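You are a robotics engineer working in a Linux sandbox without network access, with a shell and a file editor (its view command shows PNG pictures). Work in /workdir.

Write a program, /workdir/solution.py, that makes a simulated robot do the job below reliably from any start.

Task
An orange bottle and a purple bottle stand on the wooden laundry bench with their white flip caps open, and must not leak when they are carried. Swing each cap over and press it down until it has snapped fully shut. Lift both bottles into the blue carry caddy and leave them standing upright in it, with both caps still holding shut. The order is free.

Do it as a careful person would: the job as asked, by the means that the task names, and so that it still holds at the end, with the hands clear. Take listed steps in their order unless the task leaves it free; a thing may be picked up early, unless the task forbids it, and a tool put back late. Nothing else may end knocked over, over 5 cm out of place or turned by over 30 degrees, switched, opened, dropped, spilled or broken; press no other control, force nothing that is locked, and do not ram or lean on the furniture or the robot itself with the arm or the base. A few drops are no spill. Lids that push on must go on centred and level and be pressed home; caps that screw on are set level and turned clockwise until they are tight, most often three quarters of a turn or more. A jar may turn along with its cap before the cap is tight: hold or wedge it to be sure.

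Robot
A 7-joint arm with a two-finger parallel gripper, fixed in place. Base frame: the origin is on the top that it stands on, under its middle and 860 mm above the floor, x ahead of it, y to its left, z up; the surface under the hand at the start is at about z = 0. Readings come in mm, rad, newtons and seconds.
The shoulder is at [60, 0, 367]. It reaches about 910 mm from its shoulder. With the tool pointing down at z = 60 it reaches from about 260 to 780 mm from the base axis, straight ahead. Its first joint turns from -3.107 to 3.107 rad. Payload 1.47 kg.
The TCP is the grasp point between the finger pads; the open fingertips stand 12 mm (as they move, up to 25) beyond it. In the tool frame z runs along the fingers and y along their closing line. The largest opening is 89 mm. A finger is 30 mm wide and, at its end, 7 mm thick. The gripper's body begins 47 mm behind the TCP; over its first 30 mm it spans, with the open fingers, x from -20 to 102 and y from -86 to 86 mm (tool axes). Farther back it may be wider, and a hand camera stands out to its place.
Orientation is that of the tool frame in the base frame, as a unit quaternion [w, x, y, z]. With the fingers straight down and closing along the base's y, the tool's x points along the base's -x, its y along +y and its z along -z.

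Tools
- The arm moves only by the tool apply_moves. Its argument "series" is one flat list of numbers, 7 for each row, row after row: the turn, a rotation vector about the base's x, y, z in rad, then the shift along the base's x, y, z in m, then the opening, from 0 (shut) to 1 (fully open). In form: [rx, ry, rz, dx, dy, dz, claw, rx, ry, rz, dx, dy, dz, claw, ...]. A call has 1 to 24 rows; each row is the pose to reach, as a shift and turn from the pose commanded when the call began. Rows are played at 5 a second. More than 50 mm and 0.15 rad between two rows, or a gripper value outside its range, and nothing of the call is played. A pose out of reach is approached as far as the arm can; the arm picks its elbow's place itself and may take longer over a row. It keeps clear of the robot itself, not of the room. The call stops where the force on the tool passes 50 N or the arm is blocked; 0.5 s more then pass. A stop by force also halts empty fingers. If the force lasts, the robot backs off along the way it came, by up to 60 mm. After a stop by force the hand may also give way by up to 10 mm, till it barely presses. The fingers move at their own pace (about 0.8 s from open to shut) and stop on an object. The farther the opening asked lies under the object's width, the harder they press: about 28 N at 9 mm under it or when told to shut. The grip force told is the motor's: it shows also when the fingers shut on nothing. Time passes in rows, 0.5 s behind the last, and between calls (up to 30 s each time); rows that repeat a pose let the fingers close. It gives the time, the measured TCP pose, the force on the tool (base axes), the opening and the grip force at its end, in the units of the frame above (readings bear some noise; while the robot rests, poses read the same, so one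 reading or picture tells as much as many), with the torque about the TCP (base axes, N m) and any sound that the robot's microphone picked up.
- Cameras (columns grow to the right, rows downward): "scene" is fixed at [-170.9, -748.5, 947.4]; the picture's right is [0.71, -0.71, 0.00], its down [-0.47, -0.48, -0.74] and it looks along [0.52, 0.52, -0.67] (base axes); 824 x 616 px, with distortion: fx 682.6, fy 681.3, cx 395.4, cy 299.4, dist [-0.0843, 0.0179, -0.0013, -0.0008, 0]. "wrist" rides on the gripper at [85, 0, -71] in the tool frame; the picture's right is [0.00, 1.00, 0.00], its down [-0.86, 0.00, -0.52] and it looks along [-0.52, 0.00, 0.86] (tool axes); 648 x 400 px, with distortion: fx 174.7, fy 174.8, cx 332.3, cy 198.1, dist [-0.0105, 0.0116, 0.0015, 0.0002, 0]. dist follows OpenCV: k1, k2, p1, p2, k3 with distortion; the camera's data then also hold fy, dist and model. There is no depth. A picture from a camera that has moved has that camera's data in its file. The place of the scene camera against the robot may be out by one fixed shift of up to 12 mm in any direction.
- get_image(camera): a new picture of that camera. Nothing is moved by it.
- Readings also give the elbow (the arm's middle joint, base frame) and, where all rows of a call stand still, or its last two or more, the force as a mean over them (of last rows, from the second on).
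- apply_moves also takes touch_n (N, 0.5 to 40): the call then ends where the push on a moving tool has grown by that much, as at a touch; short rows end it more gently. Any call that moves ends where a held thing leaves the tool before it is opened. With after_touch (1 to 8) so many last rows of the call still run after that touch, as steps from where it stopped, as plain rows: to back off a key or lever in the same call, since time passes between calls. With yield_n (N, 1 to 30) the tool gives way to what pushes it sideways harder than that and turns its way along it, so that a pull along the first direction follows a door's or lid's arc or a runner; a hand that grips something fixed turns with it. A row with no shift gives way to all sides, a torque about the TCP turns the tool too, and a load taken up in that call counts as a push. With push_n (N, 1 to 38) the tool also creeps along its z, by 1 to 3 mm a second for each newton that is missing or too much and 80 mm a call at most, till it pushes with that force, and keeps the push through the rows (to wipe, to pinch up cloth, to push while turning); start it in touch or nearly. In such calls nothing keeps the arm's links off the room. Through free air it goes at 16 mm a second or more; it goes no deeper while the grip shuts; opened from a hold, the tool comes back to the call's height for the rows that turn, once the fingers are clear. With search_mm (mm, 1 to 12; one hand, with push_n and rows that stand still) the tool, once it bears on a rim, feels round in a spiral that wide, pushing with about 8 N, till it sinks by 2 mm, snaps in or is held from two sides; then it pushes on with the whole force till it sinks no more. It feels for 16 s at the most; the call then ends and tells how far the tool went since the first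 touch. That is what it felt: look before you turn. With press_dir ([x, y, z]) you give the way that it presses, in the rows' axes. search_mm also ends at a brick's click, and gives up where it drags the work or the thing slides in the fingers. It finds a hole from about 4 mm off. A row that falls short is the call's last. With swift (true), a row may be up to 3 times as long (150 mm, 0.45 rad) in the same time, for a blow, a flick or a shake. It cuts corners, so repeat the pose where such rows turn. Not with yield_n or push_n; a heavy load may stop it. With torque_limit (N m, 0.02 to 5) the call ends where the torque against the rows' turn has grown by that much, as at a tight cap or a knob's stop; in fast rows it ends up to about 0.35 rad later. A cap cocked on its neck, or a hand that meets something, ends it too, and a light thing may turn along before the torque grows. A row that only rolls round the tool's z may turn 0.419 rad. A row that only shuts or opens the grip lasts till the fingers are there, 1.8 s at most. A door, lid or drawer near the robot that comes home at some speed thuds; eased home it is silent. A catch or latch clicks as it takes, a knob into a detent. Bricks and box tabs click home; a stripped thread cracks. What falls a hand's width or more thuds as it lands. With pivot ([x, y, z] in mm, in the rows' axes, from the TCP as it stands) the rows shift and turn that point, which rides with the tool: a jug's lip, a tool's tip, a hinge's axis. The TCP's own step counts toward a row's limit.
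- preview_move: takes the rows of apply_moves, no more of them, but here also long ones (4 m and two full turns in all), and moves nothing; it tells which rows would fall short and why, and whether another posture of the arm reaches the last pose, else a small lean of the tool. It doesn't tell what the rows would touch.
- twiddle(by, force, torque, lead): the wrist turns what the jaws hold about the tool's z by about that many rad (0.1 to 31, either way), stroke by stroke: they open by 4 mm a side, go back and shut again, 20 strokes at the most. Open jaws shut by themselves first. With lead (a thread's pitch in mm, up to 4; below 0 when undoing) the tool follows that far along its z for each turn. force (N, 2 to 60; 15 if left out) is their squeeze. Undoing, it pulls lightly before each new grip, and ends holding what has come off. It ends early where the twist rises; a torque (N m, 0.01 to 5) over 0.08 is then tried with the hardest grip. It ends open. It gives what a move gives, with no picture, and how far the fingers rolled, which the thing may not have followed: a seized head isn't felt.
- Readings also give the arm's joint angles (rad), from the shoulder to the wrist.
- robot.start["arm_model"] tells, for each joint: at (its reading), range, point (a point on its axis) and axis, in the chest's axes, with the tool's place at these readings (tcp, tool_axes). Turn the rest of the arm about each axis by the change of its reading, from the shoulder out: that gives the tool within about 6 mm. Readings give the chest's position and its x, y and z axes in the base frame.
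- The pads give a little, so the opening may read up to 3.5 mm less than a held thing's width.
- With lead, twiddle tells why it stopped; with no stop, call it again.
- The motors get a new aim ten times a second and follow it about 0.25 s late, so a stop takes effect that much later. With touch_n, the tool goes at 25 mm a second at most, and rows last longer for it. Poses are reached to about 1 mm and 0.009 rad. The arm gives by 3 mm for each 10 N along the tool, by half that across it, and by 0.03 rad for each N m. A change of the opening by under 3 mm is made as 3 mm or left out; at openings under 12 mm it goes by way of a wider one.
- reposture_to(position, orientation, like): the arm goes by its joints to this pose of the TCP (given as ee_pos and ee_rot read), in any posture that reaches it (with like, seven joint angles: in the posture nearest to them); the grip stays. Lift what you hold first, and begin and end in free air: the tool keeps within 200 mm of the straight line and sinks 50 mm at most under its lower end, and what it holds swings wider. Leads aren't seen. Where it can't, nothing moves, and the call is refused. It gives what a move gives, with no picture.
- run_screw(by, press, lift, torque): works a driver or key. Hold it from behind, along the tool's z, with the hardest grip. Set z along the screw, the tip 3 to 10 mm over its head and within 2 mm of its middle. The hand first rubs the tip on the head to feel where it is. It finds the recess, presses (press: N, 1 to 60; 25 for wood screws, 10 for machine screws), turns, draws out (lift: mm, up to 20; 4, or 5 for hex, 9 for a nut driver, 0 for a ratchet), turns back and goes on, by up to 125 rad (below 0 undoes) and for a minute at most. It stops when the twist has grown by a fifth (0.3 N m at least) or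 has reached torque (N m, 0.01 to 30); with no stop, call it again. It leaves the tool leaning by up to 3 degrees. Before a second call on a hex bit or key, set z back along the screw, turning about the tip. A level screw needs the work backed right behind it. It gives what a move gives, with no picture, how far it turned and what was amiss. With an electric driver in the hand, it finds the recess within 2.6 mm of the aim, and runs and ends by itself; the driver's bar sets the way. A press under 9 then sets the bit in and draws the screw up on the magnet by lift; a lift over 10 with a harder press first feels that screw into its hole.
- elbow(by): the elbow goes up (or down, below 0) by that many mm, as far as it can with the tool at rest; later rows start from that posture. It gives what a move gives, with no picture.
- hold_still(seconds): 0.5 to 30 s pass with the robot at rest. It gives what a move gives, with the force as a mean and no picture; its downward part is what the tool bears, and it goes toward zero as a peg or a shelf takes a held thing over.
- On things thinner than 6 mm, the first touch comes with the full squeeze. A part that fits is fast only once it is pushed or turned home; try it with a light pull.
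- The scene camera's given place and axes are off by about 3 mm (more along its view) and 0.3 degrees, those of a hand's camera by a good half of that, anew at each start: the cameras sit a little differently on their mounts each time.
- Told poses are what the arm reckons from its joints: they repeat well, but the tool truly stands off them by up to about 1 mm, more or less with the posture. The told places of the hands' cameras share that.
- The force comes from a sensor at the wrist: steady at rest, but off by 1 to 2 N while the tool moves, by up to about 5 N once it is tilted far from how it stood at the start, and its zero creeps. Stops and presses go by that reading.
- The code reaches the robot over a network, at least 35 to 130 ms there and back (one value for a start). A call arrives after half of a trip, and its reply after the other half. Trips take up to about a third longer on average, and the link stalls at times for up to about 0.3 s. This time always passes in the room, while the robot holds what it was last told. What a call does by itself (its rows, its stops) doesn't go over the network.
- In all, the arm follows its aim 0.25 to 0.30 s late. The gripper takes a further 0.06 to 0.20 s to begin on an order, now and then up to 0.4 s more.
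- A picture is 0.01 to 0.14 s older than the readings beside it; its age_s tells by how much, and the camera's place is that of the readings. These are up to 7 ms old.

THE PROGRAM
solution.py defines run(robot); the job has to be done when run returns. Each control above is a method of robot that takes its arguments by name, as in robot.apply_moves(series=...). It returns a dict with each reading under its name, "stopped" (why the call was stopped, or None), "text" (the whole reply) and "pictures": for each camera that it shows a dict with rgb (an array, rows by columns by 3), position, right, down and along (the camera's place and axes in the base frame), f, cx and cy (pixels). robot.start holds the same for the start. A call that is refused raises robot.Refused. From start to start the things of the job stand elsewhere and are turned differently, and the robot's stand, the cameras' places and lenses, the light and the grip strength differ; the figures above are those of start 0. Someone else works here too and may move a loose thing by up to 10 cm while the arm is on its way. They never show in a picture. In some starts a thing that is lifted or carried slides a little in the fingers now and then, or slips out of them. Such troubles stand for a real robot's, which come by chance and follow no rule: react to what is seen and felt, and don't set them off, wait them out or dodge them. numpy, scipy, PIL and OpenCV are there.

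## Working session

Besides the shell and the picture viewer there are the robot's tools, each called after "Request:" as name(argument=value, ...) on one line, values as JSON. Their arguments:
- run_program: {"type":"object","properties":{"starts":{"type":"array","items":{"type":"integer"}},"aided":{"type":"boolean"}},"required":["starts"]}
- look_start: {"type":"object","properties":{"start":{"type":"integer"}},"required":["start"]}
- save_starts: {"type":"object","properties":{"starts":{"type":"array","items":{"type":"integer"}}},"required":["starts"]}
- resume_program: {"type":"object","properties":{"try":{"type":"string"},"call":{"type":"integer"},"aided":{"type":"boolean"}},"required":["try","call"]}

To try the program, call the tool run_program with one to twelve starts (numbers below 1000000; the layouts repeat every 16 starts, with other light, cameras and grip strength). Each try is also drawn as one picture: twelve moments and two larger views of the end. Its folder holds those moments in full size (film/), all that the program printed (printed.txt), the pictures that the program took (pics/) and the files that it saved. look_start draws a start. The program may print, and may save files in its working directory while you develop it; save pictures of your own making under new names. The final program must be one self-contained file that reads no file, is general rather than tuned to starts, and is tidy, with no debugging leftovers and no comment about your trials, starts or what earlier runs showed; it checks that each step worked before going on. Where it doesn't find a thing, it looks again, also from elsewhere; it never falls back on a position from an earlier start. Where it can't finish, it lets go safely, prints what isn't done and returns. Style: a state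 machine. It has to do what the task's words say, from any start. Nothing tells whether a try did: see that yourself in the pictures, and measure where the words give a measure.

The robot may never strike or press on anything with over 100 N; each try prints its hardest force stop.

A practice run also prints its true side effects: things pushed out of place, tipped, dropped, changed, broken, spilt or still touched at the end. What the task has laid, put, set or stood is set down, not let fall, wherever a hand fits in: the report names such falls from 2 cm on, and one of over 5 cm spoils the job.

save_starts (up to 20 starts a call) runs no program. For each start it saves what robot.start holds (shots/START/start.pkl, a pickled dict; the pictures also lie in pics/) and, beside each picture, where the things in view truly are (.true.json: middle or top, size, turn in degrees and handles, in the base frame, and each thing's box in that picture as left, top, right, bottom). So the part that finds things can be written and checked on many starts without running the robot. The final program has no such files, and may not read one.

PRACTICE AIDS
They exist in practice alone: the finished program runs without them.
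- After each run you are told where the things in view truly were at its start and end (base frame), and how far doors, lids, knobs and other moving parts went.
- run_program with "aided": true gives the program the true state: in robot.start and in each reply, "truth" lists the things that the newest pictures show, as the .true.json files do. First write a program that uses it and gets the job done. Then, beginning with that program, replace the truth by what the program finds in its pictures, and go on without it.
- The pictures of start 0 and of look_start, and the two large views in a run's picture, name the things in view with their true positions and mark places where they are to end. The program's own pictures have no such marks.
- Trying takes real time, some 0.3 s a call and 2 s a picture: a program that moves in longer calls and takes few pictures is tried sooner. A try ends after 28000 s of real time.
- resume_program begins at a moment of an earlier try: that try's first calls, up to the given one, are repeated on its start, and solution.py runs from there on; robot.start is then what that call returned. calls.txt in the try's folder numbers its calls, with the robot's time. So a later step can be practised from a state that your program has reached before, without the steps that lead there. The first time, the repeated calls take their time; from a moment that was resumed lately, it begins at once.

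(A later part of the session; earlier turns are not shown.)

```bash
cd /workdir; cmp solution.py dev/old/clean_v2.py && echo same; wc -l solution.py; ls
```

```text
same
1550 solution.py
__pycache__
dev
pics
runs
shots
solution.py
start0
summ.py
```

Request:
run_program(starts=[128,129,130,131,132,133,134,135,136,137])

```text
start 128: the program ran to its end; ended at 168 s after 118 calls; force stops 0; side effects: none; picture: runs/050_start128/film.png
truly, at the start (base frame, mm): collar gel flip cap middle [170.0, -202.0, 149.0], turned to 70.0 degrees (shut 0.0, open 150.0); brush rinse flip cap middle [309.0, -326.0, 139.0], turned to 70.0 degrees (shut 0.0, open 150.0); collar gel bottle middle [175.0, -187.0, 66.0], turned 163.0 degrees; carry caddy middle [498.0, -508.0, 105.0], turned -35.0 degrees; brush rinse bottle middle [324.0, -330.0, 61.0], turned 78.0 degrees
truly, at the end (base frame, mm): collar gel flip cap middle [448.0, -393.0, 140.0], turned to -0.0 degrees (shut 0.0, open 150.0); brush rinse flip cap middle [377.0, -493.0, 130.0], turned to -0.0 degrees (shut 0.0, open 150.0); collar gel bottle middle [448.0, -393.0, 70.0], turned -154.0 degrees; carry caddy middle [498.0, -508.0, 105.0], turned -35.0 degrees; brush rinse bottle middle [377.0, -493.0, 65.0], turned 66.0 degrees; rechargeable battery middle [499.0, -194.0, 25.0], turned -45.0 degrees; rechargeable battery middle [537.0, -212.0, 25.0], turned -45.0 degrees; electric toothbrush head middle [743.0, -282.0, 205.0], turned to -0.0 degrees (shut 0.0, open 360.0); rechargeable battery middle [481.0, -156.0, 25.0], turned -45.0 degrees
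truly, parts that move: collar gel flip cap turns from 0 (shut) to 150 (open) degrees: 70 at the start, 0 to 70 on the way, -0 at the end; brush rinse flip cap turns from 0 (shut) to 150 (open) degrees: 70 at the start, 0 to 70 on the way, -0 at the end; electric toothbrush button slides from 0 (shut) to 3 (open) mm: -0 at the start, -0 to -0 on the way, -0 at the end; electric toothbrush head turns from 0 (shut) to 360 (open) degrees: -0 at the start, -0 to -0 on the way, -0 at the end; battery charger contact lid turns from 0 (shut) to 160 (open) degrees: -0 at the start, -0 to -0 on the way, -0 at the end; ultraviolet steriliser start button slides from 0 (shut) to 3 (open) mm: -0 at the start, -0 to -0 on the way, -0 at the end; laundry bench middle top drawer slides from 0 (shut) to 390 (open) mm: 0 at the start, 0 to 0 on the way, 0 at the end; laundry bench left top drawer slides from 0 (shut) to 390 (open) mm: 0 at the start, 0 to 0 on the way, 0 at the end

start 129: the program ran to its end; ended at 214 s after 143 calls; force stops 0; side effects: none; picture: runs/050_start129/film.png
truly, at the start (base frame, mm): collar gel flip cap middle [369.0, 147.0, 149.0], turned to 70.0 degrees (shut 0.0, open 150.0); brush rinse flip cap middle [294.0, -92.0, 139.0], turned to 70.0 degrees (shut 0.0, open 150.0); collar gel bottle middle [365.0, 162.0, 66.0], turned -166.0 degrees; carry caddy middle [704.0, 18.0, 105.0], turned 179.0 degrees; brush rinse bottle middle [280.0, -99.0, 61.0], turned -63.0 degrees
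truly, at the end (base frame, mm): collar gel flip cap middle [600.0, 79.0, 140.0], turned to -0.0 degrees (shut 0.0, open 150.0); brush rinse flip cap middle [594.0, -41.0, 130.0], turned to -0.0 degrees (shut 0.0, open 150.0); collar gel bottle middle [600.0, 79.0, 70.0], turned -122.0 degrees; carry caddy middle [704.0, 18.0, 105.0], turned 179.0 degrees; brush rinse bottle middle [594.0, -41.0, 65.0], turned 103.0 degrees; electric toothbrush head middle [725.0, 326.0, 205.0], turned to -0.0 degrees (shut 0.0, open 360.0); rechargeable battery middle [530.0, 230.0, 25.0], turned 0.0 degrees; rechargeable battery middle [490.0, 215.0, 25.0], turned 0.0 degrees; electric toothbrush button middle [725.0, 321.0, 90.0], slid to -0.0 (shut 0.0, open 3.0); rechargeable battery middle [450.0, 230.0, 25.0], turned 0.0 degrees; electric toothbrush middle [725.0, 335.0, 105.0], turned 0.0 degrees; bobbin middle [820.0, 270.0, 6.0], turned 0.0 degrees; battery charger contact lid middle [470.0, 405.0, 70.0], turned to -0.0 degrees (shut 0.0, open 160.0); thread reel middle [900.0, 200.0, 22.0], turned 0.0 degrees; toothbrush charger middle [640.0, 400.0, 21.0], turned 0.0 degrees; battery charger middle [470.0, 402.0, 36.0], turned 0.0 degrees
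truly, parts that move: collar gel flip cap turns from 0 (shut) to 150 (open) degrees: 70 at the start, -0 to 70 on the way, -0 at the end; brush rinse flip cap turns from 0 (shut) to 150 (open) degrees: 70 at the start, 0 to 70 on the way, -0 at the end; electric toothbrush head turns from 0 (shut) to 360 (open) degrees: -0 at the start, -0 to -0 on the way, -0 at the end; electric toothbrush button slides from 0 (shut) to 3 (open) mm: -0 at the start, -0 to -0 on the way, -0 at the end; ultraviolet steriliser start button slides from 0 (shut) to 3 (open) mm: -0 at the start, -0 to -0 on the way, -0 at the end; battery charger contact lid turns from 0 (shut) to 160 (open) degrees: -0 at the start, -0 to -0 on the way, -0 at the end; ultraviolet steriliser lid turns from 0 (shut) to 100 (open) degrees: -0 at the start, -0 to -0 on the way, -0 at the end; laundry bench middle top drawer slides from 0 (shut) to 390 (open) mm: 0 at the start, 0 to 0 on the way, 0 at the end

start 130: the program ran to its end; ended at 124 s after 87 calls; force stops 0; side effects: none; picture: runs/050_start130/film.png
truly, at the start (base frame, mm): collar gel flip cap middle [455.0, 172.0, 149.0], turned to 70.0 degrees (shut 0.0, open 150.0); brush rinse flip cap middle [455.0, -13.0, 139.0], turned to 70.0 degrees (shut 0.0, open 150.0); collar gel bottle middle [440.0, 168.0, 66.0], turned -74.0 degrees; carry caddy middle [760.0, 5.0, 105.0], turned 0.0 degrees; brush rinse bottle middle [469.0, -6.0, 61.0], turned 117.0 degrees
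truly, at the end (base frame, mm): collar gel flip cap middle [657.0, 65.0, 140.0], turned to -0.0 degrees (shut 0.0, open 150.0); brush rinse flip cap middle [656.0, -49.0, 130.0], turned to -0.0 degrees (shut 0.0, open 150.0); collar gel bottle middle [657.0, 65.0, 70.0], turned -92.0 degrees; carry caddy middle [760.0, 5.0, 105.0], turned 0.0 degrees; brush rinse bottle middle [656.0, -49.0, 65.0], turned 121.0 degrees; electric toothbrush head middle [725.0, 326.0, 205.0], turned to -0.0 degrees (shut 0.0, open 360.0); rechargeable battery middle [530.0, 230.0, 25.0], turned 0.0 degrees; rechargeable battery middle [490.0, 215.0, 25.0], turned 0.0 degrees; electric toothbrush button middle [725.0, 321.0, 90.0], slid to -0.0 (shut 0.0, open 3.0); rechargeable battery middle [450.0, 230.0, 25.0], turned 0.0 degrees; thread reel middle [900.0, 200.0, 22.0], turned 0.0 degrees
truly, parts that move: collar gel flip cap turns from 0 (shut) to 150 (open) degrees: 70 at the start, 0 to 70 on the way, -0 at the end; brush rinse flip cap turns from 0 (shut) to 150 (open) degrees: 70 at the start, 0 to 70 on the way, -0 at the end; electric toothbrush head turns from 0 (shut) to 360 (open) degrees: -0 at the start, -0 to -0 on the way, -0 at the end; electric toothbrush button slides from 0 (shut) to 3 (open) mm: -0 at the start, -0 to -0 on the way, -0 at the end; battery charger contact lid turns from 0 (shut) to 160 (open) degrees: -0 at the start, -0 to -0 on the way, -0 at the end; ultraviolet steriliser start button slides from 0 (shut) to 3 (open) mm: -0 at the start, -0 to -0 on the way, -0 at the end; laundry bench middle top drawer slides from 0 (shut) to 390 (open) mm: 0 at the start, 0 to 0 on the way, 0 at the end

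start 131: the program ran to its end; ended at 125 s after 87 calls; force stops 0; side effects: none; picture: runs/050_start131/film.png
truly, at the start (base frame, mm): collar gel flip cap middle [416.0, -58.0, 149.0], turned to 70.0 degrees (shut 0.0, open 150.0); brush rinse flip cap middle [549.0, 96.0, 139.0], turned to 70.0 degrees (shut 0.0, open 150.0); collar gel bottle middle [430.0, -63.0, 66.0], turned 72.0 degrees; carry caddy middle [810.0, 5.0, 105.0], turned 0.0 degrees; brush rinse bottle middle [536.0, 87.0, 61.0], turned -56.0 degrees
truly, at the end (base frame, mm): collar gel flip cap middle [706.0, 65.0, 140.0], turned to -0.0 degrees (shut 0.0, open 150.0); brush rinse flip cap middle [704.0, -49.0, 130.0], turned to -0.0 degrees (shut 0.0, open 150.0); collar gel bottle middle [706.0, 65.0, 70.0], turned 91.0 degrees; carry caddy middle [810.0, 5.0, 105.0], turned 0.0 degrees; brush rinse bottle middle [704.0, -49.0, 65.0], turned -76.0 degrees; electric toothbrush head middle [775.0, 326.0, 205.0], turned to -0.0 degrees (shut 0.0, open 360.0); rechargeable battery middle [580.0, 230.0, 25.0], turned 0.0 degrees; rechargeable battery middle [540.0, 215.0, 25.0], turned 0.0 degrees; rechargeable battery middle [500.0, 230.0, 25.0], turned 0.0 degrees; electric toothbrush button middle [775.0, 321.0, 90.0], slid to -0.0 (shut 0.0, open 3.0); bobbin middle [880.0, 200.0, 6.0], turned 0.0 degrees
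truly, parts that move: collar gel flip cap turns from 0 (shut) to 150 (open) degrees: 70 at the start, 0 to 70 on the way, -0 at the end; brush rinse flip cap turns from 0 (shut) to 150 (open) degrees: 70 at the start, 0 to 70 on the way, -0 at the end; electric toothbrush head turns from 0 (shut) to 360 (open) degrees: -0 at the start, -0 to -0 on the way, -0 at the end; electric toothbrush button slides from 0 (shut) to 3 (open) mm: -0 at the start, -0 to -0 on the way, -0 at the end; battery charger contact lid turns from 0 (shut) to 160 (open) degrees: -0 at the start, -0 to -0 on the way, -0 at the end; ultraviolet steriliser start button slides from 0 (shut) to 3 (open) mm: -0 at the start, -0 to -0 on the way, -0 at the end; laundry bench middle top drawer slides from 0 (shut) to 390 (open) mm: 0 at the start, 0 to 0 on the way, 0 at the end

start 132: the program ran to its end; ended at 130 s after 90 calls; force stops 0; side effects: none; picture: runs/050_start132/film.png
truly, at the start (base frame, mm): collar gel flip cap middle [307.0, 84.0, 149.0], turned to 70.0 degrees (shut 0.0, open 150.0); brush rinse flip cap middle [384.0, -32.0, 139.0], turned to 70.0 degrees (shut 0.0, open 150.0); collar gel bottle middle [308.0, 69.0, 66.0], turned 2.0 degrees; carry caddy middle [806.0, -11.0, 105.0], turned -95.0 degrees; brush rinse bottle middle [394.0, -21.0, 61.0], turned 139.0 degrees; guard tabs jar middle [490.0, 590.0, 418.0], turned 10.0 degrees; mouth guard middle [420.0, 180.0, 5.0], turned 0.0 degrees
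truly, at the end (base frame, mm): collar gel flip cap middle [742.0, -112.0, 140.0], turned to -0.0 degrees (shut 0.0, open 150.0); brush rinse flip cap middle [752.0, 103.0, 130.0], turned to -0.0 degrees (shut 0.0, open 150.0); collar gel bottle middle [742.0, -112.0, 70.0], turned -37.0 degrees; carry caddy middle [806.0, -11.0, 105.0], turned -95.0 degrees; brush rinse bottle middle [752.0, 103.0, 65.0], turned -157.0 degrees; electric toothbrush head middle [875.0, 326.0, 205.0], turned to -0.0 degrees (shut 0.0, open 360.0); rechargeable battery middle [680.0, 230.0, 25.0], turned 0.0 degrees; rechargeable battery middle [640.0, 215.0, 25.0], turned 0.0 degrees; rechargeable battery middle [600.0, 230.0, 25.0], turned 0.0 degrees; electric toothbrush button middle [875.0, 321.0, 90.0], slid to -0.0 (shut 0.0, open 3.0); electric toothbrush middle [875.0, 335.0, 105.0], turned 0.0 degrees; battery charger contact lid middle [620.0, 405.0, 70.0], turned to -0.0 degrees (shut 0.0, open 160.0); bobbin middle [980.0, 200.0, 6.0], turned 0.0 degrees; toothbrush charger middle [790.0, 400.0, 21.0], turned 0.0 degrees; battery charger middle [620.0, 402.0, 36.0], turned 0.0 degrees; mouth guard middle [420.0, 180.0, 5.0], turned 0.0 degrees
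truly, parts that move: collar gel flip cap turns from 0 (shut) to 150 (open) degrees: 70 at the start, 0 to 70 on the way, -0 at the end; brush rinse flip cap turns from 0 (shut) to 150 (open) degrees: 70 at the start, 0 to 70 on the way, -0 at the end; electric toothbrush head turns from 0 (shut) to 360 (open) degrees: -0 at the start, -0 to -0 on the way, -0 at the end; electric toothbrush button slides from 0 (shut) to 3 (open) mm: -0 at the start, -0 to -0 on the way, -0 at the end; ultraviolet steriliser start button slides from 0 (shut) to 3 (open) mm: -0 at the start, -0 to -0 on the way, -0 at the end; laundry bench left top drawer slides from 0 (shut) to 390 (open) mm: 0 at the start, 0 to 0 on the way, 0 at the end; ultraviolet steriliser lid turns from 0 (shut) to 100 (open) degrees: -0 at the start, -0 to -0 on the way, -0 at the end; ultrasonic cleaner start button slides from 0 (shut) to 3 (open) mm: -0 at the start, -0 to -0 on the way, -0 at the end

start 133: the program ran to its end; ended at 141 s after 115 calls; force stops 0; side effects: none; picture: runs/050_start133/film.png
truly, at the start (base frame, mm): collar gel flip cap middle [259.0, 92.0, 149.0], turned to 70.0 degrees (shut 0.0, open 150.0); brush rinse flip cap middle [760.0, 247.0, 139.0], turned to 70.0 degrees (shut 0.0, open 150.0); collar gel bottle middle [273.0, 99.0, 66.0], turned 116.0 degrees; carry caddy middle [884.0, 32.0, 105.0], turned 0.0 degrees; brush rinse bottle middle [747.0, 239.0, 61.0], turned -58.0 degrees; silver dip jar middle [220.0, 590.0, 418.0], turned 12.0 degrees; sonic fluid flip cap middle [125.0, 590.0, 536.0], turned to -0.0 degrees (shut 0.0, open 150.0); sonic fluid bottle middle [125.0, 590.0, 461.0], turned 3.0 degrees; guard tabs jar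 middle [490.0, 590.0, 418.0], turned 10.0 degrees; wall cupboard left cupboard right door middle [323.0, 341.0, 921.0], turned to 0.0 degrees (shut 0.0, open 92.0); lens fluid flip cap middle [50.0, 590.0, 506.0], turned to -0.0 degrees (shut 0.0, open 150.0); lens fluid bottle middle [50.0, 590.0, 446.0], turned 3.0 degrees
truly, at the end (base frame, mm): collar gel flip cap middle [765.0, -35.0, 140.0], turned to -0.0 degrees (shut 0.0, open 150.0); brush rinse flip cap middle [789.0, 104.0, 130.0], turned to -0.0 degrees (shut 0.0, open 150.0); collar gel bottle middle [765.0, -35.0, 70.0], turned 89.0 degrees; carry caddy middle [885.0, 35.0, 105.0], turned 0.0 degrees; brush rinse bottle middle [789.0, 104.0, 65.0], turned -58.0 degrees; electric toothbrush head middle [875.0, 326.0, 205.0], turned to -0.0 degrees (shut 0.0, open 360.0); rechargeable battery middle [680.0, 230.0, 25.0], turned 0.0 degrees; rechargeable battery middle [640.0, 215.0, 25.0], turned 0.0 degrees; electric toothbrush button middle [875.0, 321.0, 90.0], slid to -0.0 (shut 0.0, open 3.0); rechargeable battery middle [600.0, 230.0, 25.0], turned 0.0 degrees; electric toothbrush middle [875.0, 335.0, 105.0], turned 0.0 degrees; bobbin middle [980.0, 200.0, 6.0], turned 0.0 degrees; battery charger contact lid middle [620.0, 405.0, 70.0], turned to -0.0 degrees (shut 0.0, open 160.0); bobbin middle [970.0, 270.0, 6.0], turned 0.0 degrees; toothbrush charger middle [790.0, 400.0, 21.0], turned 0.0 degrees; thread reel middle [1050.0, 200.0, 22.0], turned 0.0 degrees
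truly, parts that move: collar gel flip cap turns from 0 (shut) to 150 (open) degrees: 70 at the start, 0 to 70 on the way, -0 at the end; brush rinse flip cap turns from 0 (shut) to 150 (open) degrees: 70 at the start, 0 to 70 on the way, -0 at the end; sonic fluid flip cap turns from 0 (shut) to 150 (open) degrees: -0 at the start, -0 to -0 on the way, -0 at the end; wall cupboard left cupboard right door turns from 0 (shut) to 92 (open) degrees: 0 at the start, 0 to 0 on the way, 0 at the end; lens fluid flip cap turns from 0 (shut) to 150 (open) degrees: -0 at the start, -0 to -0 on the way, -0 at the end; electric toothbrush head turns from 0 (shut) to 360 (open) degrees: -0 at the start, -0 to -0 on the way, -0 at the end; electric toothbrush button slides from 0 (shut) to 3 (open) mm: -0 at the start, -0 to -0 on the way, -0 at the end; battery charger contact lid turns from 0 (shut) to 160 (open) degrees: -0 at the start, -0 to -0 on the way, -0 at the end

start 134: the program ran to its end; ended at 142 s after 98 calls; force stops 0; side effects: none; picture: runs/050_start134/film.png
truly, at the start (base frame, mm): collar gel flip cap middle [367.0, 179.0, 149.0], turned to 70.0 degrees (shut 0.0, open 150.0); brush rinse flip cap middle [302.0, -4.0, 139.0], turned to 70.0 degrees (shut 0.0, open 150.0); collar gel bottle middle [382.0, 178.0, 66.0], turned 85.0 degrees; carry caddy middle [760.0, 5.0, 105.0], turned 0.0 degrees; brush rinse bottle middle [296.0, -18.0, 61.0], turned -23.0 degrees
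truly, at the end (base frame, mm): collar gel flip cap middle [652.0, 66.0, 140.0], turned to -0.0 degrees (shut 0.0, open 150.0); brush rinse flip cap middle [650.0, -48.0, 130.0], turned to -0.0 degrees (shut 0.0, open 150.0); collar gel bottle middle [652.0, 66.0, 70.0], turned 61.0 degrees; carry caddy middle [760.0, 5.0, 105.0], turned 0.0 degrees; brush rinse bottle middle [650.0, -48.0, 65.0], turned -61.0 degrees; electric toothbrush head middle [725.0, 326.0, 205.0], turned to -0.0 degrees (shut 0.0, open 360.0); electric toothbrush button middle [725.0, 321.0, 90.0], slid to -0.0 (shut 0.0, open 3.0); rechargeable battery middle [530.0, 230.0, 25.0], turned 0.0 degrees; rechargeable battery middle [490.0, 215.0, 25.0], turned 0.0 degrees; electric toothbrush middle [725.0, 335.0, 105.0], turned 0.0 degrees; bobbin middle [830.0, 200.0, 6.0], turned 0.0 degrees; rechargeable battery middle [450.0, 230.0, 25.0], turned 0.0 degrees; bobbin middle [820.0, 270.0, 6.0], turned 0.0 degrees; thread reel middle [900.0, 200.0, 22.0], turned 0.0 degrees; thread reel middle [890.0, 280.0, 22.0], turned 0.0 degrees; toothbrush charger middle [640.0, 400.0, 21.0], turned 0.0 degrees
truly, parts that move: collar gel flip cap turns from 0 (shut) to 150 (open) degrees: 70 at the start, 0 to 70 on the way, -0 at the end; brush rinse flip cap turns from 0 (shut) to 150 (open) degrees: 70 at the start, -0 to 70 on the way, -0 at the end; electric toothbrush head turns from 0 (shut) to 360 (open) degrees: -0 at the start, -0 to -0 on the way, -0 at the end; electric toothbrush button slides from 0 (shut) to 3 (open) mm: -0 at the start, -0 to -0 on the way, -0 at the end; ultraviolet steriliser start button slides from 0 (shut) to 3 (open) mm: -0 at the start, -0 to -0 on the way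, -0 at the end; battery charger contact lid turns from 0 (shut) to 160 (open) degrees: -0 at the start, -0 to -0 on the way, -0 at the end; ultraviolet steriliser lid turns from 0 (shut) to 100 (open) degrees: -0 at the start, -0 to -0 on the way, -0 at the end; laundry bench middle top drawer slides from 0 (shut) to 390 (open) mm: 0 at the start, 0 to 0 on the way, 0 at the end

start 135: the program ran to its end; ended at 264 s after 200 calls; force stops 0; side effects: none; picture: runs/050_start135/film.png
truly, at the start (base frame, mm): collar gel flip cap middle [229.0, 92.0, 149.0], turned to 70.0 degrees (shut 0.0, open 150.0); brush rinse flip cap middle [502.0, 9.0, 139.0], turned to 70.0 degrees (shut 0.0, open 150.0); collar gel bottle middle [233.0, 77.0, 66.0], turned 15.0 degrees; carry caddy middle [891.0, -40.0, 105.0], turned 3.0 degrees; brush rinse bottle middle [489.0, 1.0, 61.0], turned -60.0 degrees
truly, at the end (base frame, mm): collar gel flip cap middle [790.0, -106.0, 140.0], turned to -0.0 degrees (shut 0.0, open 150.0); brush rinse flip cap middle [795.0, 23.0, 130.0], turned to -0.0 degrees (shut 0.0, open 150.0); collar gel bottle middle [790.0, -106.0, 70.0], turned -150.0 degrees; carry caddy middle [891.0, -40.0, 105.0], turned 3.0 degrees; brush rinse bottle middle [795.0, 23.0, 65.0], turned -53.0 degrees; electric toothbrush head middle [825.0, 326.0, 205.0], turned to -0.0 degrees (shut 0.0, open 360.0); electric toothbrush button middle [825.0, 321.0, 90.0], slid to -0.0 (shut 0.0, open 3.0); rechargeable battery middle [630.0, 230.0, 25.0], turned 0.0 degrees; rechargeable battery middle [590.0, 215.0, 25.0], turned 0.0 degrees; bobbin middle [930.0, 200.0, 6.0], turned 0.0 degrees; electric toothbrush middle [825.0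, 335.0, 105.0], turned 0.0 degrees; rechargeable battery middle [550.0, 230.0, 25.0], turned 0.0 degrees; thread reel middle [1000.0, 200.0, 22.0], turned 0.0 degrees; bobbin middle [920.0, 270.0, 6.0], turned 0.0 degrees; thread reel middle [990.0, 280.0, 22.0], turned 0.0 degrees
truly, parts that move: collar gel flip cap turns from 0 (shut) to 150 (open) degrees: 70 at the start, 0 to 70 on the way, -0 at the end; brush rinse flip cap turns from 0 (shut) to 150 (open) degrees: 70 at the start, 0 to 70 on the way, -0 at the end; electric toothbrush head turns from 0 (shut) to 360 (open) degrees: -0 at the start, -0 to -0 on the way, -0 at the end; electric toothbrush button slides from 0 (shut) to 3 (open) mm: -0 at the start, -0 to -0 on the way, -0 at the end; ultraviolet steriliser start button slides from 0 (shut) to 3 (open) mm: -0 at the start, -0 to -0 on the way, -0 at the end; battery charger contact lid turns from 0 (shut) to 160 (open) degrees: -0 at the start, -0 to -0 on the way, -0 at the end; laundry bench middle top drawer slides from 0 (shut) to 390 (open) mm: 0 at the start, 0 to 0 on the way, 0 at the end; ultraviolet steriliser lid turns from 0 (shut) to 100 (open) degrees: -0 at the start, -0 to -0 on the way, -0 at the end

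start 136: the program ran to its end; ended at 126 s after 89 calls; force stops 0; side effects: none; picture: runs/050_start136/film.png
truly, at the start (base frame, mm): collar gel flip cap middle [366.0, 55.0, 149.0], turned to 70.0 degrees (shut 0.0, open 150.0); brush rinse flip cap middle [315.0, -68.0, 139.0], turned to 70.0 degrees (shut 0.0, open 150.0); collar gel bottle middle [367.0, 70.0, 66.0], turned 177.0 degrees; carry caddy middle [760.0, 5.0, 105.0], turned 0.0 degrees; brush rinse bottle middle [321.0, -82.0, 61.0], turned 24.0 degrees
truly, at the end (base frame, mm): collar gel flip cap middle [652.0, 65.0, 140.0], turned to -0.0 degrees (shut 0.0, open 150.0); brush rinse flip cap middle [676.0, -53.0, 130.0], turned to -0.0 degrees (shut 0.0, open 150.0); collar gel bottle middle [652.0, 65.0, 70.0], turned -123.0 degrees; carry caddy middle [760.0, 5.0, 105.0], turned 0.0 degrees; brush rinse bottle middle [676.0, -53.0, 65.0], turned -62.0 degrees; electric toothbrush head middle [725.0, 326.0, 205.0], turned to -0.0 degrees (shut 0.0, open 360.0); rechargeable battery middle [530.0, 230.0, 25.0], turned 0.0 degrees; rechargeable battery middle [490.0, 215.0, 25.0], turned 0.0 degrees; electric toothbrush button middle [725.0, 321.0, 90.0], slid to -0.0 (shut 0.0, open 3.0); rechargeable battery middle [450.0, 230.0, 25.0], turned 0.0 degrees; electric toothbrush middle [725.0, 335.0, 105.0], turned 0.0 degrees; bobbin middle [830.0, 200.0, 6.0], turned 0.0 degrees; bobbin middle [820.0, 270.0, 6.0], turned 0.0 degrees; thread reel middle [900.0, 200.0, 22.0], turned 0.0 degrees; battery charger contact lid middle [470.0, 405.0, 70.0], turned to -0.0 degrees (shut 0.0, open 160.0); toothbrush charger middle [640.0, 400.0, 21.0], turned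 0.0 degrees
truly, parts that move: collar gel flip cap turns from 0 (shut) to 150 (open) degrees: 70 at the start, 0 to 70 on the way, -0 at the end; brush rinse flip cap turns from 0 (shut) to 150 (open) degrees: 70 at the start, -0 to 70 on the way, -0 at the end; electric toothbrush head turns from 0 (shut) to 360 (open) degrees: -0 at the start, -0 to -0 on the way, -0 at the end; electric toothbrush button slides from 0 (shut) to 3 (open) mm: -0 at the start, -0 to -0 on the way, -0 at the end; ultraviolet steriliser start button slides from 0 (shut) to 3 (open) mm: -0 at the start, -0 to -0 on the way, -0 at the end; battery charger contact lid turns from 0 (shut) to 160 (open) degrees: -0 at the start, -0 to -0 on the way, -0 at the end; ultraviolet steriliser lid turns from 0 (shut) to 100 (open) degrees: -0 at the start, -0 to -0 on the way, -0 at the end; laundry bench middle top drawer slides from 0 (shut) to 390 (open) mm: 0 at the start, 0 to 0 on the way, 0 at the end

start 137: the program ran to its end; ended at 135 s after 91 calls; force stops 0; side effects: none; picture: runs/050_start137/film.png
truly, at the start (base frame, mm): collar gel flip cap middle [127.0, -217.0, 149.0], turned to 70.0 degrees (shut 0.0, open 150.0); brush rinse flip cap middle [185.0, -307.0, 139.0], turned to 70.0 degrees (shut 0.0, open 150.0); collar gel bottle middle [127.0, -202.0, 66.0], turned -180.0 degrees; carry caddy middle [512.0, -502.0, 105.0], turned 128.0 degrees; brush rinse bottle middle [195.0, -319.0, 61.0], turned 40.0 degrees
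truly, at the end (base frame, mm): collar gel flip cap middle [495.0, -383.0, 140.0], turned to -0.0 degrees (shut 0.0, open 150.0); brush rinse flip cap middle [403.0, -452.0, 130.0], turned to -0.0 degrees (shut 0.0, open 150.0); collar gel bottle middle [495.0, -383.0, 70.0], turned -173.0 degrees; carry caddy middle [512.0, -502.0, 105.0], turned 128.0 degrees; brush rinse bottle middle [403.0, -452.0, 65.0], turned 78.0 degrees; rechargeable battery middle [534.0, -230.0, 25.0], turned -45.0 degrees; rechargeable battery middle [573.0, -247.0, 25.0], turned -45.0 degrees; rechargeable battery middle [516.0, -191.0, 25.0], turned -45.0 degrees; electric toothbrush head middle [778.0, -318.0, 205.0], turned to -0.0 degrees (shut 0.0, open 360.0); mouth guard middle [353.0, -99.0, 5.0], turned -45.0 degrees
truly, parts that move: collar gel flip cap turns from 0 (shut) to 150 (open) degrees: 70 at the start, 0 to 70 on the way, -0 at the end; brush rinse flip cap turns from 0 (shut) to 150 (open) degrees: 70 at the start, 0 to 70 on the way, -0 at the end; electric toothbrush head turns from 0 (shut) to 360 (open) degrees: -0 at the start, -0 to -0 on the way, -0 at the end; electric toothbrush button slides from 0 (shut) to 3 (open) mm: -0 at the start, -0 to -0 on the way, -0 at the end; laundry bench left top drawer slides from 0 (shut) to 390 (open) mm: 0 at the start, 0 to 0 on the way, 0 at the end; ultraviolet steriliser start button slides from 0 (shut) to 3 (open) mm: -0 at the start, -0 to -0 on the way, -0 at the end; laundry bench middle top drawer slides from 0 (shut) to 390 (open) mm: 0 at the start, 0 to 0 on the way, 0 at the end; battery charger contact lid turns from 0 (shut) to 160 (open) degrees: -0 at the start, -0 to -0 on the way, -0 at the end
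```

```bash
cd /workdir/runs; for s in 128 129 130 131 132 133 134 135 136 137; do echo "== $s"; cat 050_start$s/printed.txt; grep -i -c thud 050_start$s/calls.txt; done; head -30 050_start135/calls.txt; ls 050_start135 050_start135/pics | head -80
```

```text
== 128
0
== 129
0
== 130
0
== 131
0
== 132
0
== 133
0
== 134
0
== 135
0
== 136
0
== 137
0
1 0.1 s get_image
2 2.5 s apply_moves
3 6.5 s reposture_to
4 6.7 s preview_move
5 9.1 s apply_moves
6 9.1 s get_image
7 9.3 s get_image
8 9.6 s get_image
9 11.2 s get_image
10 12.0 s preview_move
11 14.3 s apply_moves
12 14.4 s get_image
13 15.1 s preview_move
14 17.3 s apply_moves
15 19.3 s apply_moves
16 19.4 s get_image
17 21.2 s apply_moves
18 23.3 s apply_moves
19 26.9 s apply_moves
20 29.4 s apply_moves
21 30.6 s apply_moves
22 32.1 s apply_moves
23 32.2 s preview_move
24 34.4 s apply_moves
25 34.5 s get_image
26 35.2 s preview_move
27 37.4 s apply_moves
28 37.4 s get_image
29 38.1 s preview_move
30 38.9 s apply_moves
050_start135:
calls.txt
film
film.png
pics
printed.txt
solution.py

050_start135/pics:
000_scene.json
000_scene.png
000_wrist.json
000_wrist.png
001_scene.json
001_scene.png
007_wrist.json
007_wrist.png
008_scene.json
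008_scene.png
009_scene.json
009_scene.png
010_scene.json
010_scene.png
013_wrist.json
013_wrist.png
018_wrist.json
018_wrist.png
029_wrist.json
029_wrist.png
033_wrist.json
033_wrist.png
038_wrist.json
038_wrist.png
049_wrist.json
049_wrist.png
052_wrist.json
052_wrist.png
057_scene.json
057_scene.png
058_wrist.json
058_wrist.png
065_scene.json
065_scene.png
074_wrist.json
074_wrist.png
077_wrist.json
077_wrist.png
083_scene.json
083_scene.png
084_wrist.json
084_wrist.png
099_wrist.json
099_wrist.png
100_scene.json
100_scene.png
103_wrist.json
103_wrist.png
106_wrist.json
106_wrist.png
107_scene.json
107_scene.png
111_wrist.json
111_wrist.png
124_wrist.json
124_wrist.png
125_scene.json
125_scene.png
130_wrist.json
130_wrist.png
141_wrist.json
141_wrist.png
146_wrist.json
146_wrist.png
156_wrist.json
156_wrist.png
161_scene.json
161_scene.png
162_wrist.json
162_wrist.png
204_wrist.json
```

View /workdir/runs/050_start135/film.png

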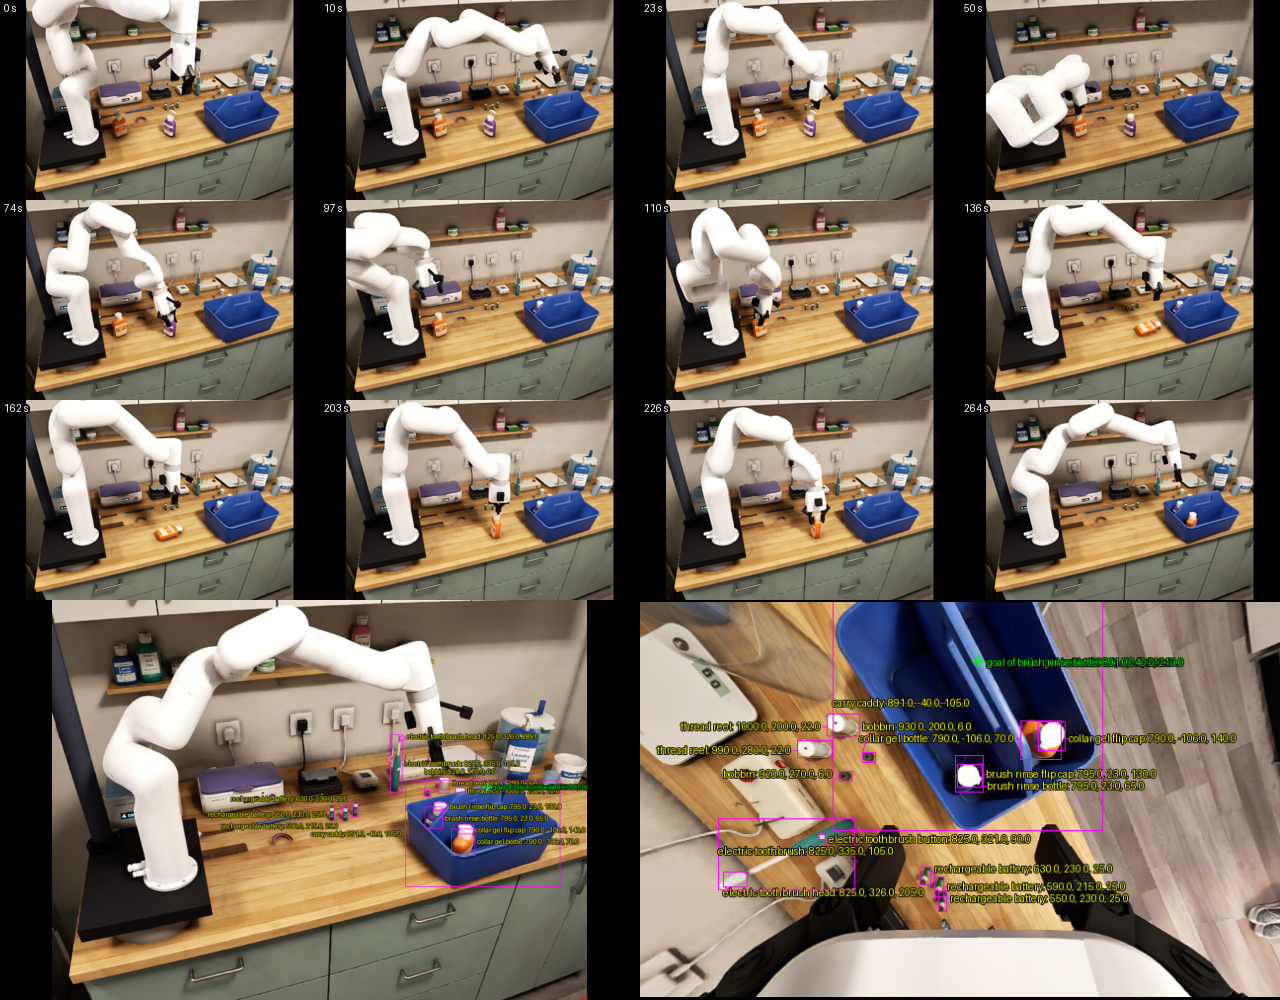

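```bash
cd /workdir/runs; cat > /tmp/pat.py <<'E'
import sys
for s in sys.argv[1:]:
    L=[l.split() for l in open(f'/workdir/runs/050_start{s}/calls.txt') if l.strip()]
    out=[];t0=0
    for l in L:
        try: n=int(l[0]);t=float(l[1])
        except: continue
        k=l[3]
        d=t-t0;t0=t
        if k=='apply_moves': out.append(f'{d:.1f}')
        else: out.append({'get_image':'g','preview_move':'p','reposture_to':'R','hold_still':'h','elbow':'E'}.get(k,k))
        if n%10==0: out.append(f'[{n}@{t:.0f}]')
    print('==',s);print(' '.join(out))
E
python3 /tmp/pat.py 130 128 129 133 134 135 132 137 136 131
```

```text
== 130
g 1.6 R p 1.8 g g g g p [10@9] 1.6 g p 2.4 2.1 g 1.8 2.1 3.6 2.6 [20@26] 1.2 1.4 p 2.4 g p 2.4 g p 3.6 [30@39] 1.7 g 1.8 2.1 3.6 2.3 1.2 1.5 p 3.0 [40@56] g p 1.4 g p 2.5 3.3 g g 3.9 [50@70] 1.8 p 1.2 p g 3.1 2.7 1.8 1.4 p [60@84] 2.8 g p 2.8 g p 3.0 2.9 g g [70@98] 3.7 1.6 p 1.4 p g 3.7 2.8 1.6 1.4 [80@118] p 3.4 g p 1.2 g 1.4
== 128
g 2.5 R p 1.6 g g g g p [10@10] 1.4 g p 2.2 2.3 g 1.6 2.1 3.6 2.4 [20@26] 1.2 1.4 p 2.2 g p 2.5 g p 1.8 [30@37] 1.7 g 1.8 2.1 3.6 1.9 1.2 1.4 p 2.0 [40@52] g p 2.1 g p 2.5 3.5 g g 3.8 [50@68] 1.8 p 1.6 p 1.0 1.6 1.4 p 3.2 0.8 [60@81] g p 2.8 2.0 g 1.5 2.1 1.6 2.0 1.2 [70@95] 1.4 p 2.8 g p 2.8 3.4 g g 3.8 [80@112] 1.8 p 1.8 p g 3.0 2.7 1.4 1.4 p [90@127] 2.6 g p 2.4 g p 2.0 2.9 g g [100@139] 3.8 1.8 p 2.1 p g 3.0 2.7 1.6 1.4 [110@158] p 3.0 g p 2.6 1.0 g 1.7
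== 129
g 3.2 R p 1.4 g g g g p [10@14] 2.5 g p 1.6 2.1 g 1.8 2.1 3.6 2.2 [20@30] 1.3 1.4 p 1.9 g p 2.2 g p 1.1 [30@40] 1.6 g 1.8 2.1 3.6 2.5 1.2 1.5 p 1.8 [40@57] g p 2.1 3.0 g g 3.8 1.8 p 1.2 [50@74] p g 4.0 2.7 1.4 1.5 p 2.7 g p [60@88] 2.4 g p 1.9 3.4 g g 3.7 2.6 p [70@107] 2.0 p g 1.7 0.8 2.1 p 2.9 g g [80@117] p 1.4 1.3 g p 1.0 g p 2.2 2.1 [90@127] g 1.5 2.0 1.9 2.5 1.3 1.4 p 2.5 g [100@140] p 2.7 3.5 g g 3.8 1.8 p 4.9 p [110@162] 2.8 1.6 1.5 p 3.5 R p 1.2 1.4 g [120@180] p 3.1 3.3 g g 3.8 1.6 p 1.0 p [130@197] g 2.8 2.8 1.4 1.5 p 3.1 1.1 g p [140@211] 1.4 g 1.3
== 133
g 2.8 R p 2.2 g g g g p [10@12] 2.7 g p 2.4 2.3 g 1.8 2.2 3.6 2.6 [20@31] 1.3 1.4 p 2.6 0.8 g p 2.6 g p [30@42] 3.1 1.9 g 1.7 2.2 3.6 2.1 1.2 1.4 p [40@59] 4.2 g p 2.9 g p 2.7 3.5 g g [50@75] 3.8 1.8 p 1.1 p g 3.5 2.8 2.3 1.6 [60@95] p 2.2 g p 2.9 g p 3.1 3.0 g [70@108] g 3.7 1.9 p p p p p p p [80@117] p p p p p p p p p p [90@118] p p p p p p p p p p [100@119] p 3.2 p g 3.0 2.4 1.7 1.5 p 3.6 [110@135] g p 2.2 g 2.4
== 134
g 1.9 R p 1.8 g g g g p [10@10] 2.5 g p 1.2 2.2 g 1.8 2.2 3.6 2.2 [20@27] 1.2 1.4 p 1.4 g p 2.1 g p 2.0 [30@36] 1.7 g 1.8 2.1 3.7 2.5 1.2 1.6 p 2.3 [40@54] g p 2.2 3.1 g g 3.8 1.9 p 1.8 [50@72] p g 3.0 2.7 1.4 1.5 p 2.7 g p [60@85] 2.3 g p 1.4 3.4 g g 3.7 1.9 p [70@103] 2.0 p g 3.0 2.5 1.7 1.4 p 2.8 g [80@116] p 3.0 2.4 g 1.5 2.1 1.6 3.0 1.3 1.4 [90@134] p 3.2 1.1 g p 1.2 g 1.4
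== 135
g 2.4 R p 2.4 g g g g p [10@12] 2.3 g p 2.2 2.0 g 1.8 2.1 3.6 2.5 [20@29] 1.2 1.5 p 2.2 g p 2.2 g p 0.8 [30@39] 1.7 g 1.8 2.1 5.0 2.2 1.2 1.4 p 3.2 [40@58] g p 2.8 g p 2.4 3.4 g g 3.8 [50@72] 1.8 p 1.9 p g 3.8 2.8 2.4 1.4 p [60@89] 1.8 g p 4.0 g p 4.0 2.9 g g [70@104] 3.8 1.8 p 4.4 1.6 2.0 p 3.6 R p [80@127] 2.2 g g p 2.6 g p 1.9 g g [90@136] p 2.2 3.3 g p 1.0 2.8 5.8 3.8 1.4 [100@158] 1.4 p 1.3 g g p 1.8 6.5 g 4.5 [110@175] 1.8 p 3.7 2.0 1.6 1.5 p 2.6 g p [120@189] 2.7 1.7 g 1.5 2.1 1.4 2.6 1.3 1.4 p [130@204] 2.9 g p 3.0 3.0 g g 3.7 1.8 p [140@221] p p p p p p p p p p [150@222] p p p p p p p p p p [160@222] p p p p p p p p p p [170@223] p p 0.9 1.7 1.4 p 3.4 g p 3.1 [180@235] 2.9 g g 3.8 1.8 p 2.2 p g 3.7 [190@250] 2.8 2.4 1.5 p 1.3 g p 2.0 g 1.7 [200@264]
== 132
g 2.2 R p 2.0 g g g g p [10@12] 2.3 g p 1.9 2.0 g 1.9 2.1 3.7 2.4 [20@29] 1.2 1.5 p 1.9 g p 1.6 g p 1.2 [30@38] 1.7 g 1.8 2.2 3.6 2.1 1.3 1.4 p 1.8 [40@55] g p 2.0 g p 1.9 3.4 g g 3.8 [50@68] 1.8 p 2.7 p g 3.0 2.7 1.7 1.6 p [60@85] 1.4 g p 2.7 g p 1.7 R p 1.7 [70@99] 2.9 g g 3.8 1.9 p 2.8 p g 3.8 [80@117] 2.8 2.2 1.5 p 1.8 g p 1.7 g 1.6 [90@130]
== 137
g 3.6 R p 1.8 g g g g p [10@12] 2.1 g p 2.4 2.2 g 1.8 2.1 3.7 2.4 [20@30] 1.2 1.5 p 2.6 g p 2.0 g p 2.7 [30@42] 1.6 g 1.8 2.1 3.6 2.3 1.2 1.4 p 2.6 [40@58] g p 1.6 g p 2.7 3.3 g g 3.8 [50@73] 1.8 p 1.8 p g 3.1 2.7 1.7 1.4 p [60@88] 2.8 g p 2.3 g p 2.0 R p 2.0 [70@104] 3.0 g g 3.8 1.6 p 2.1 p g 3.6 [80@122] 2.6 1.5 1.4 p 2.5 g p 1.3 0.8 g [90@133] 1.7
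== 136
g 2.4 R p 1.6 g g g g p [10@12] 1.6 g g p 1.6 0.9 g p 1.8 2.2 [20@22] g 1.6 2.1 3.6 2.3 1.2 1.4 p 2.0 g [30@37] p 1.8 g p 1.1 1.7 g 1.7 2.2 3.6 [40@50] 2.2 1.2 1.4 p 1.8 g p 2.0 2.9 g [50@64] g 3.8 1.8 p 1.4 p g 4.0 2.7 2.4 [60@83] 1.4 p 2.6 g p 2.5 g p 1.8 3.3 [70@98] g g 3.8 1.8 p 1.6 p g 4.4 2.7 [80@116] 2.2 1.4 p 2.6 g p 1.5 g 2.0
== 131
g 1.8 R p 1.9 g g g g p [10@11] 1.6 g p 2.4 2.2 g 1.8 2.0 3.6 2.7 [20@28] 1.1 1.4 p 2.6 g p 1.6 g p 2.8 [30@39] 1.7 g 1.7 2.1 3.6 2.5 1.1 1.4 p 3.0 [40@56] g p 1.6 g p 2.6 3.3 g g 3.7 [50@70] 1.8 p 1.8 p g 3.1 2.7 1.5 1.5 p [60@85] 3.3 g p 1.9 g p 2.7 2.9 g g [70@98] 3.7 1.7 p 2.1 p g 3.7 2.7 2.1 1.4 [80@119] p 3.4 g p 1.1 g 1.4
```

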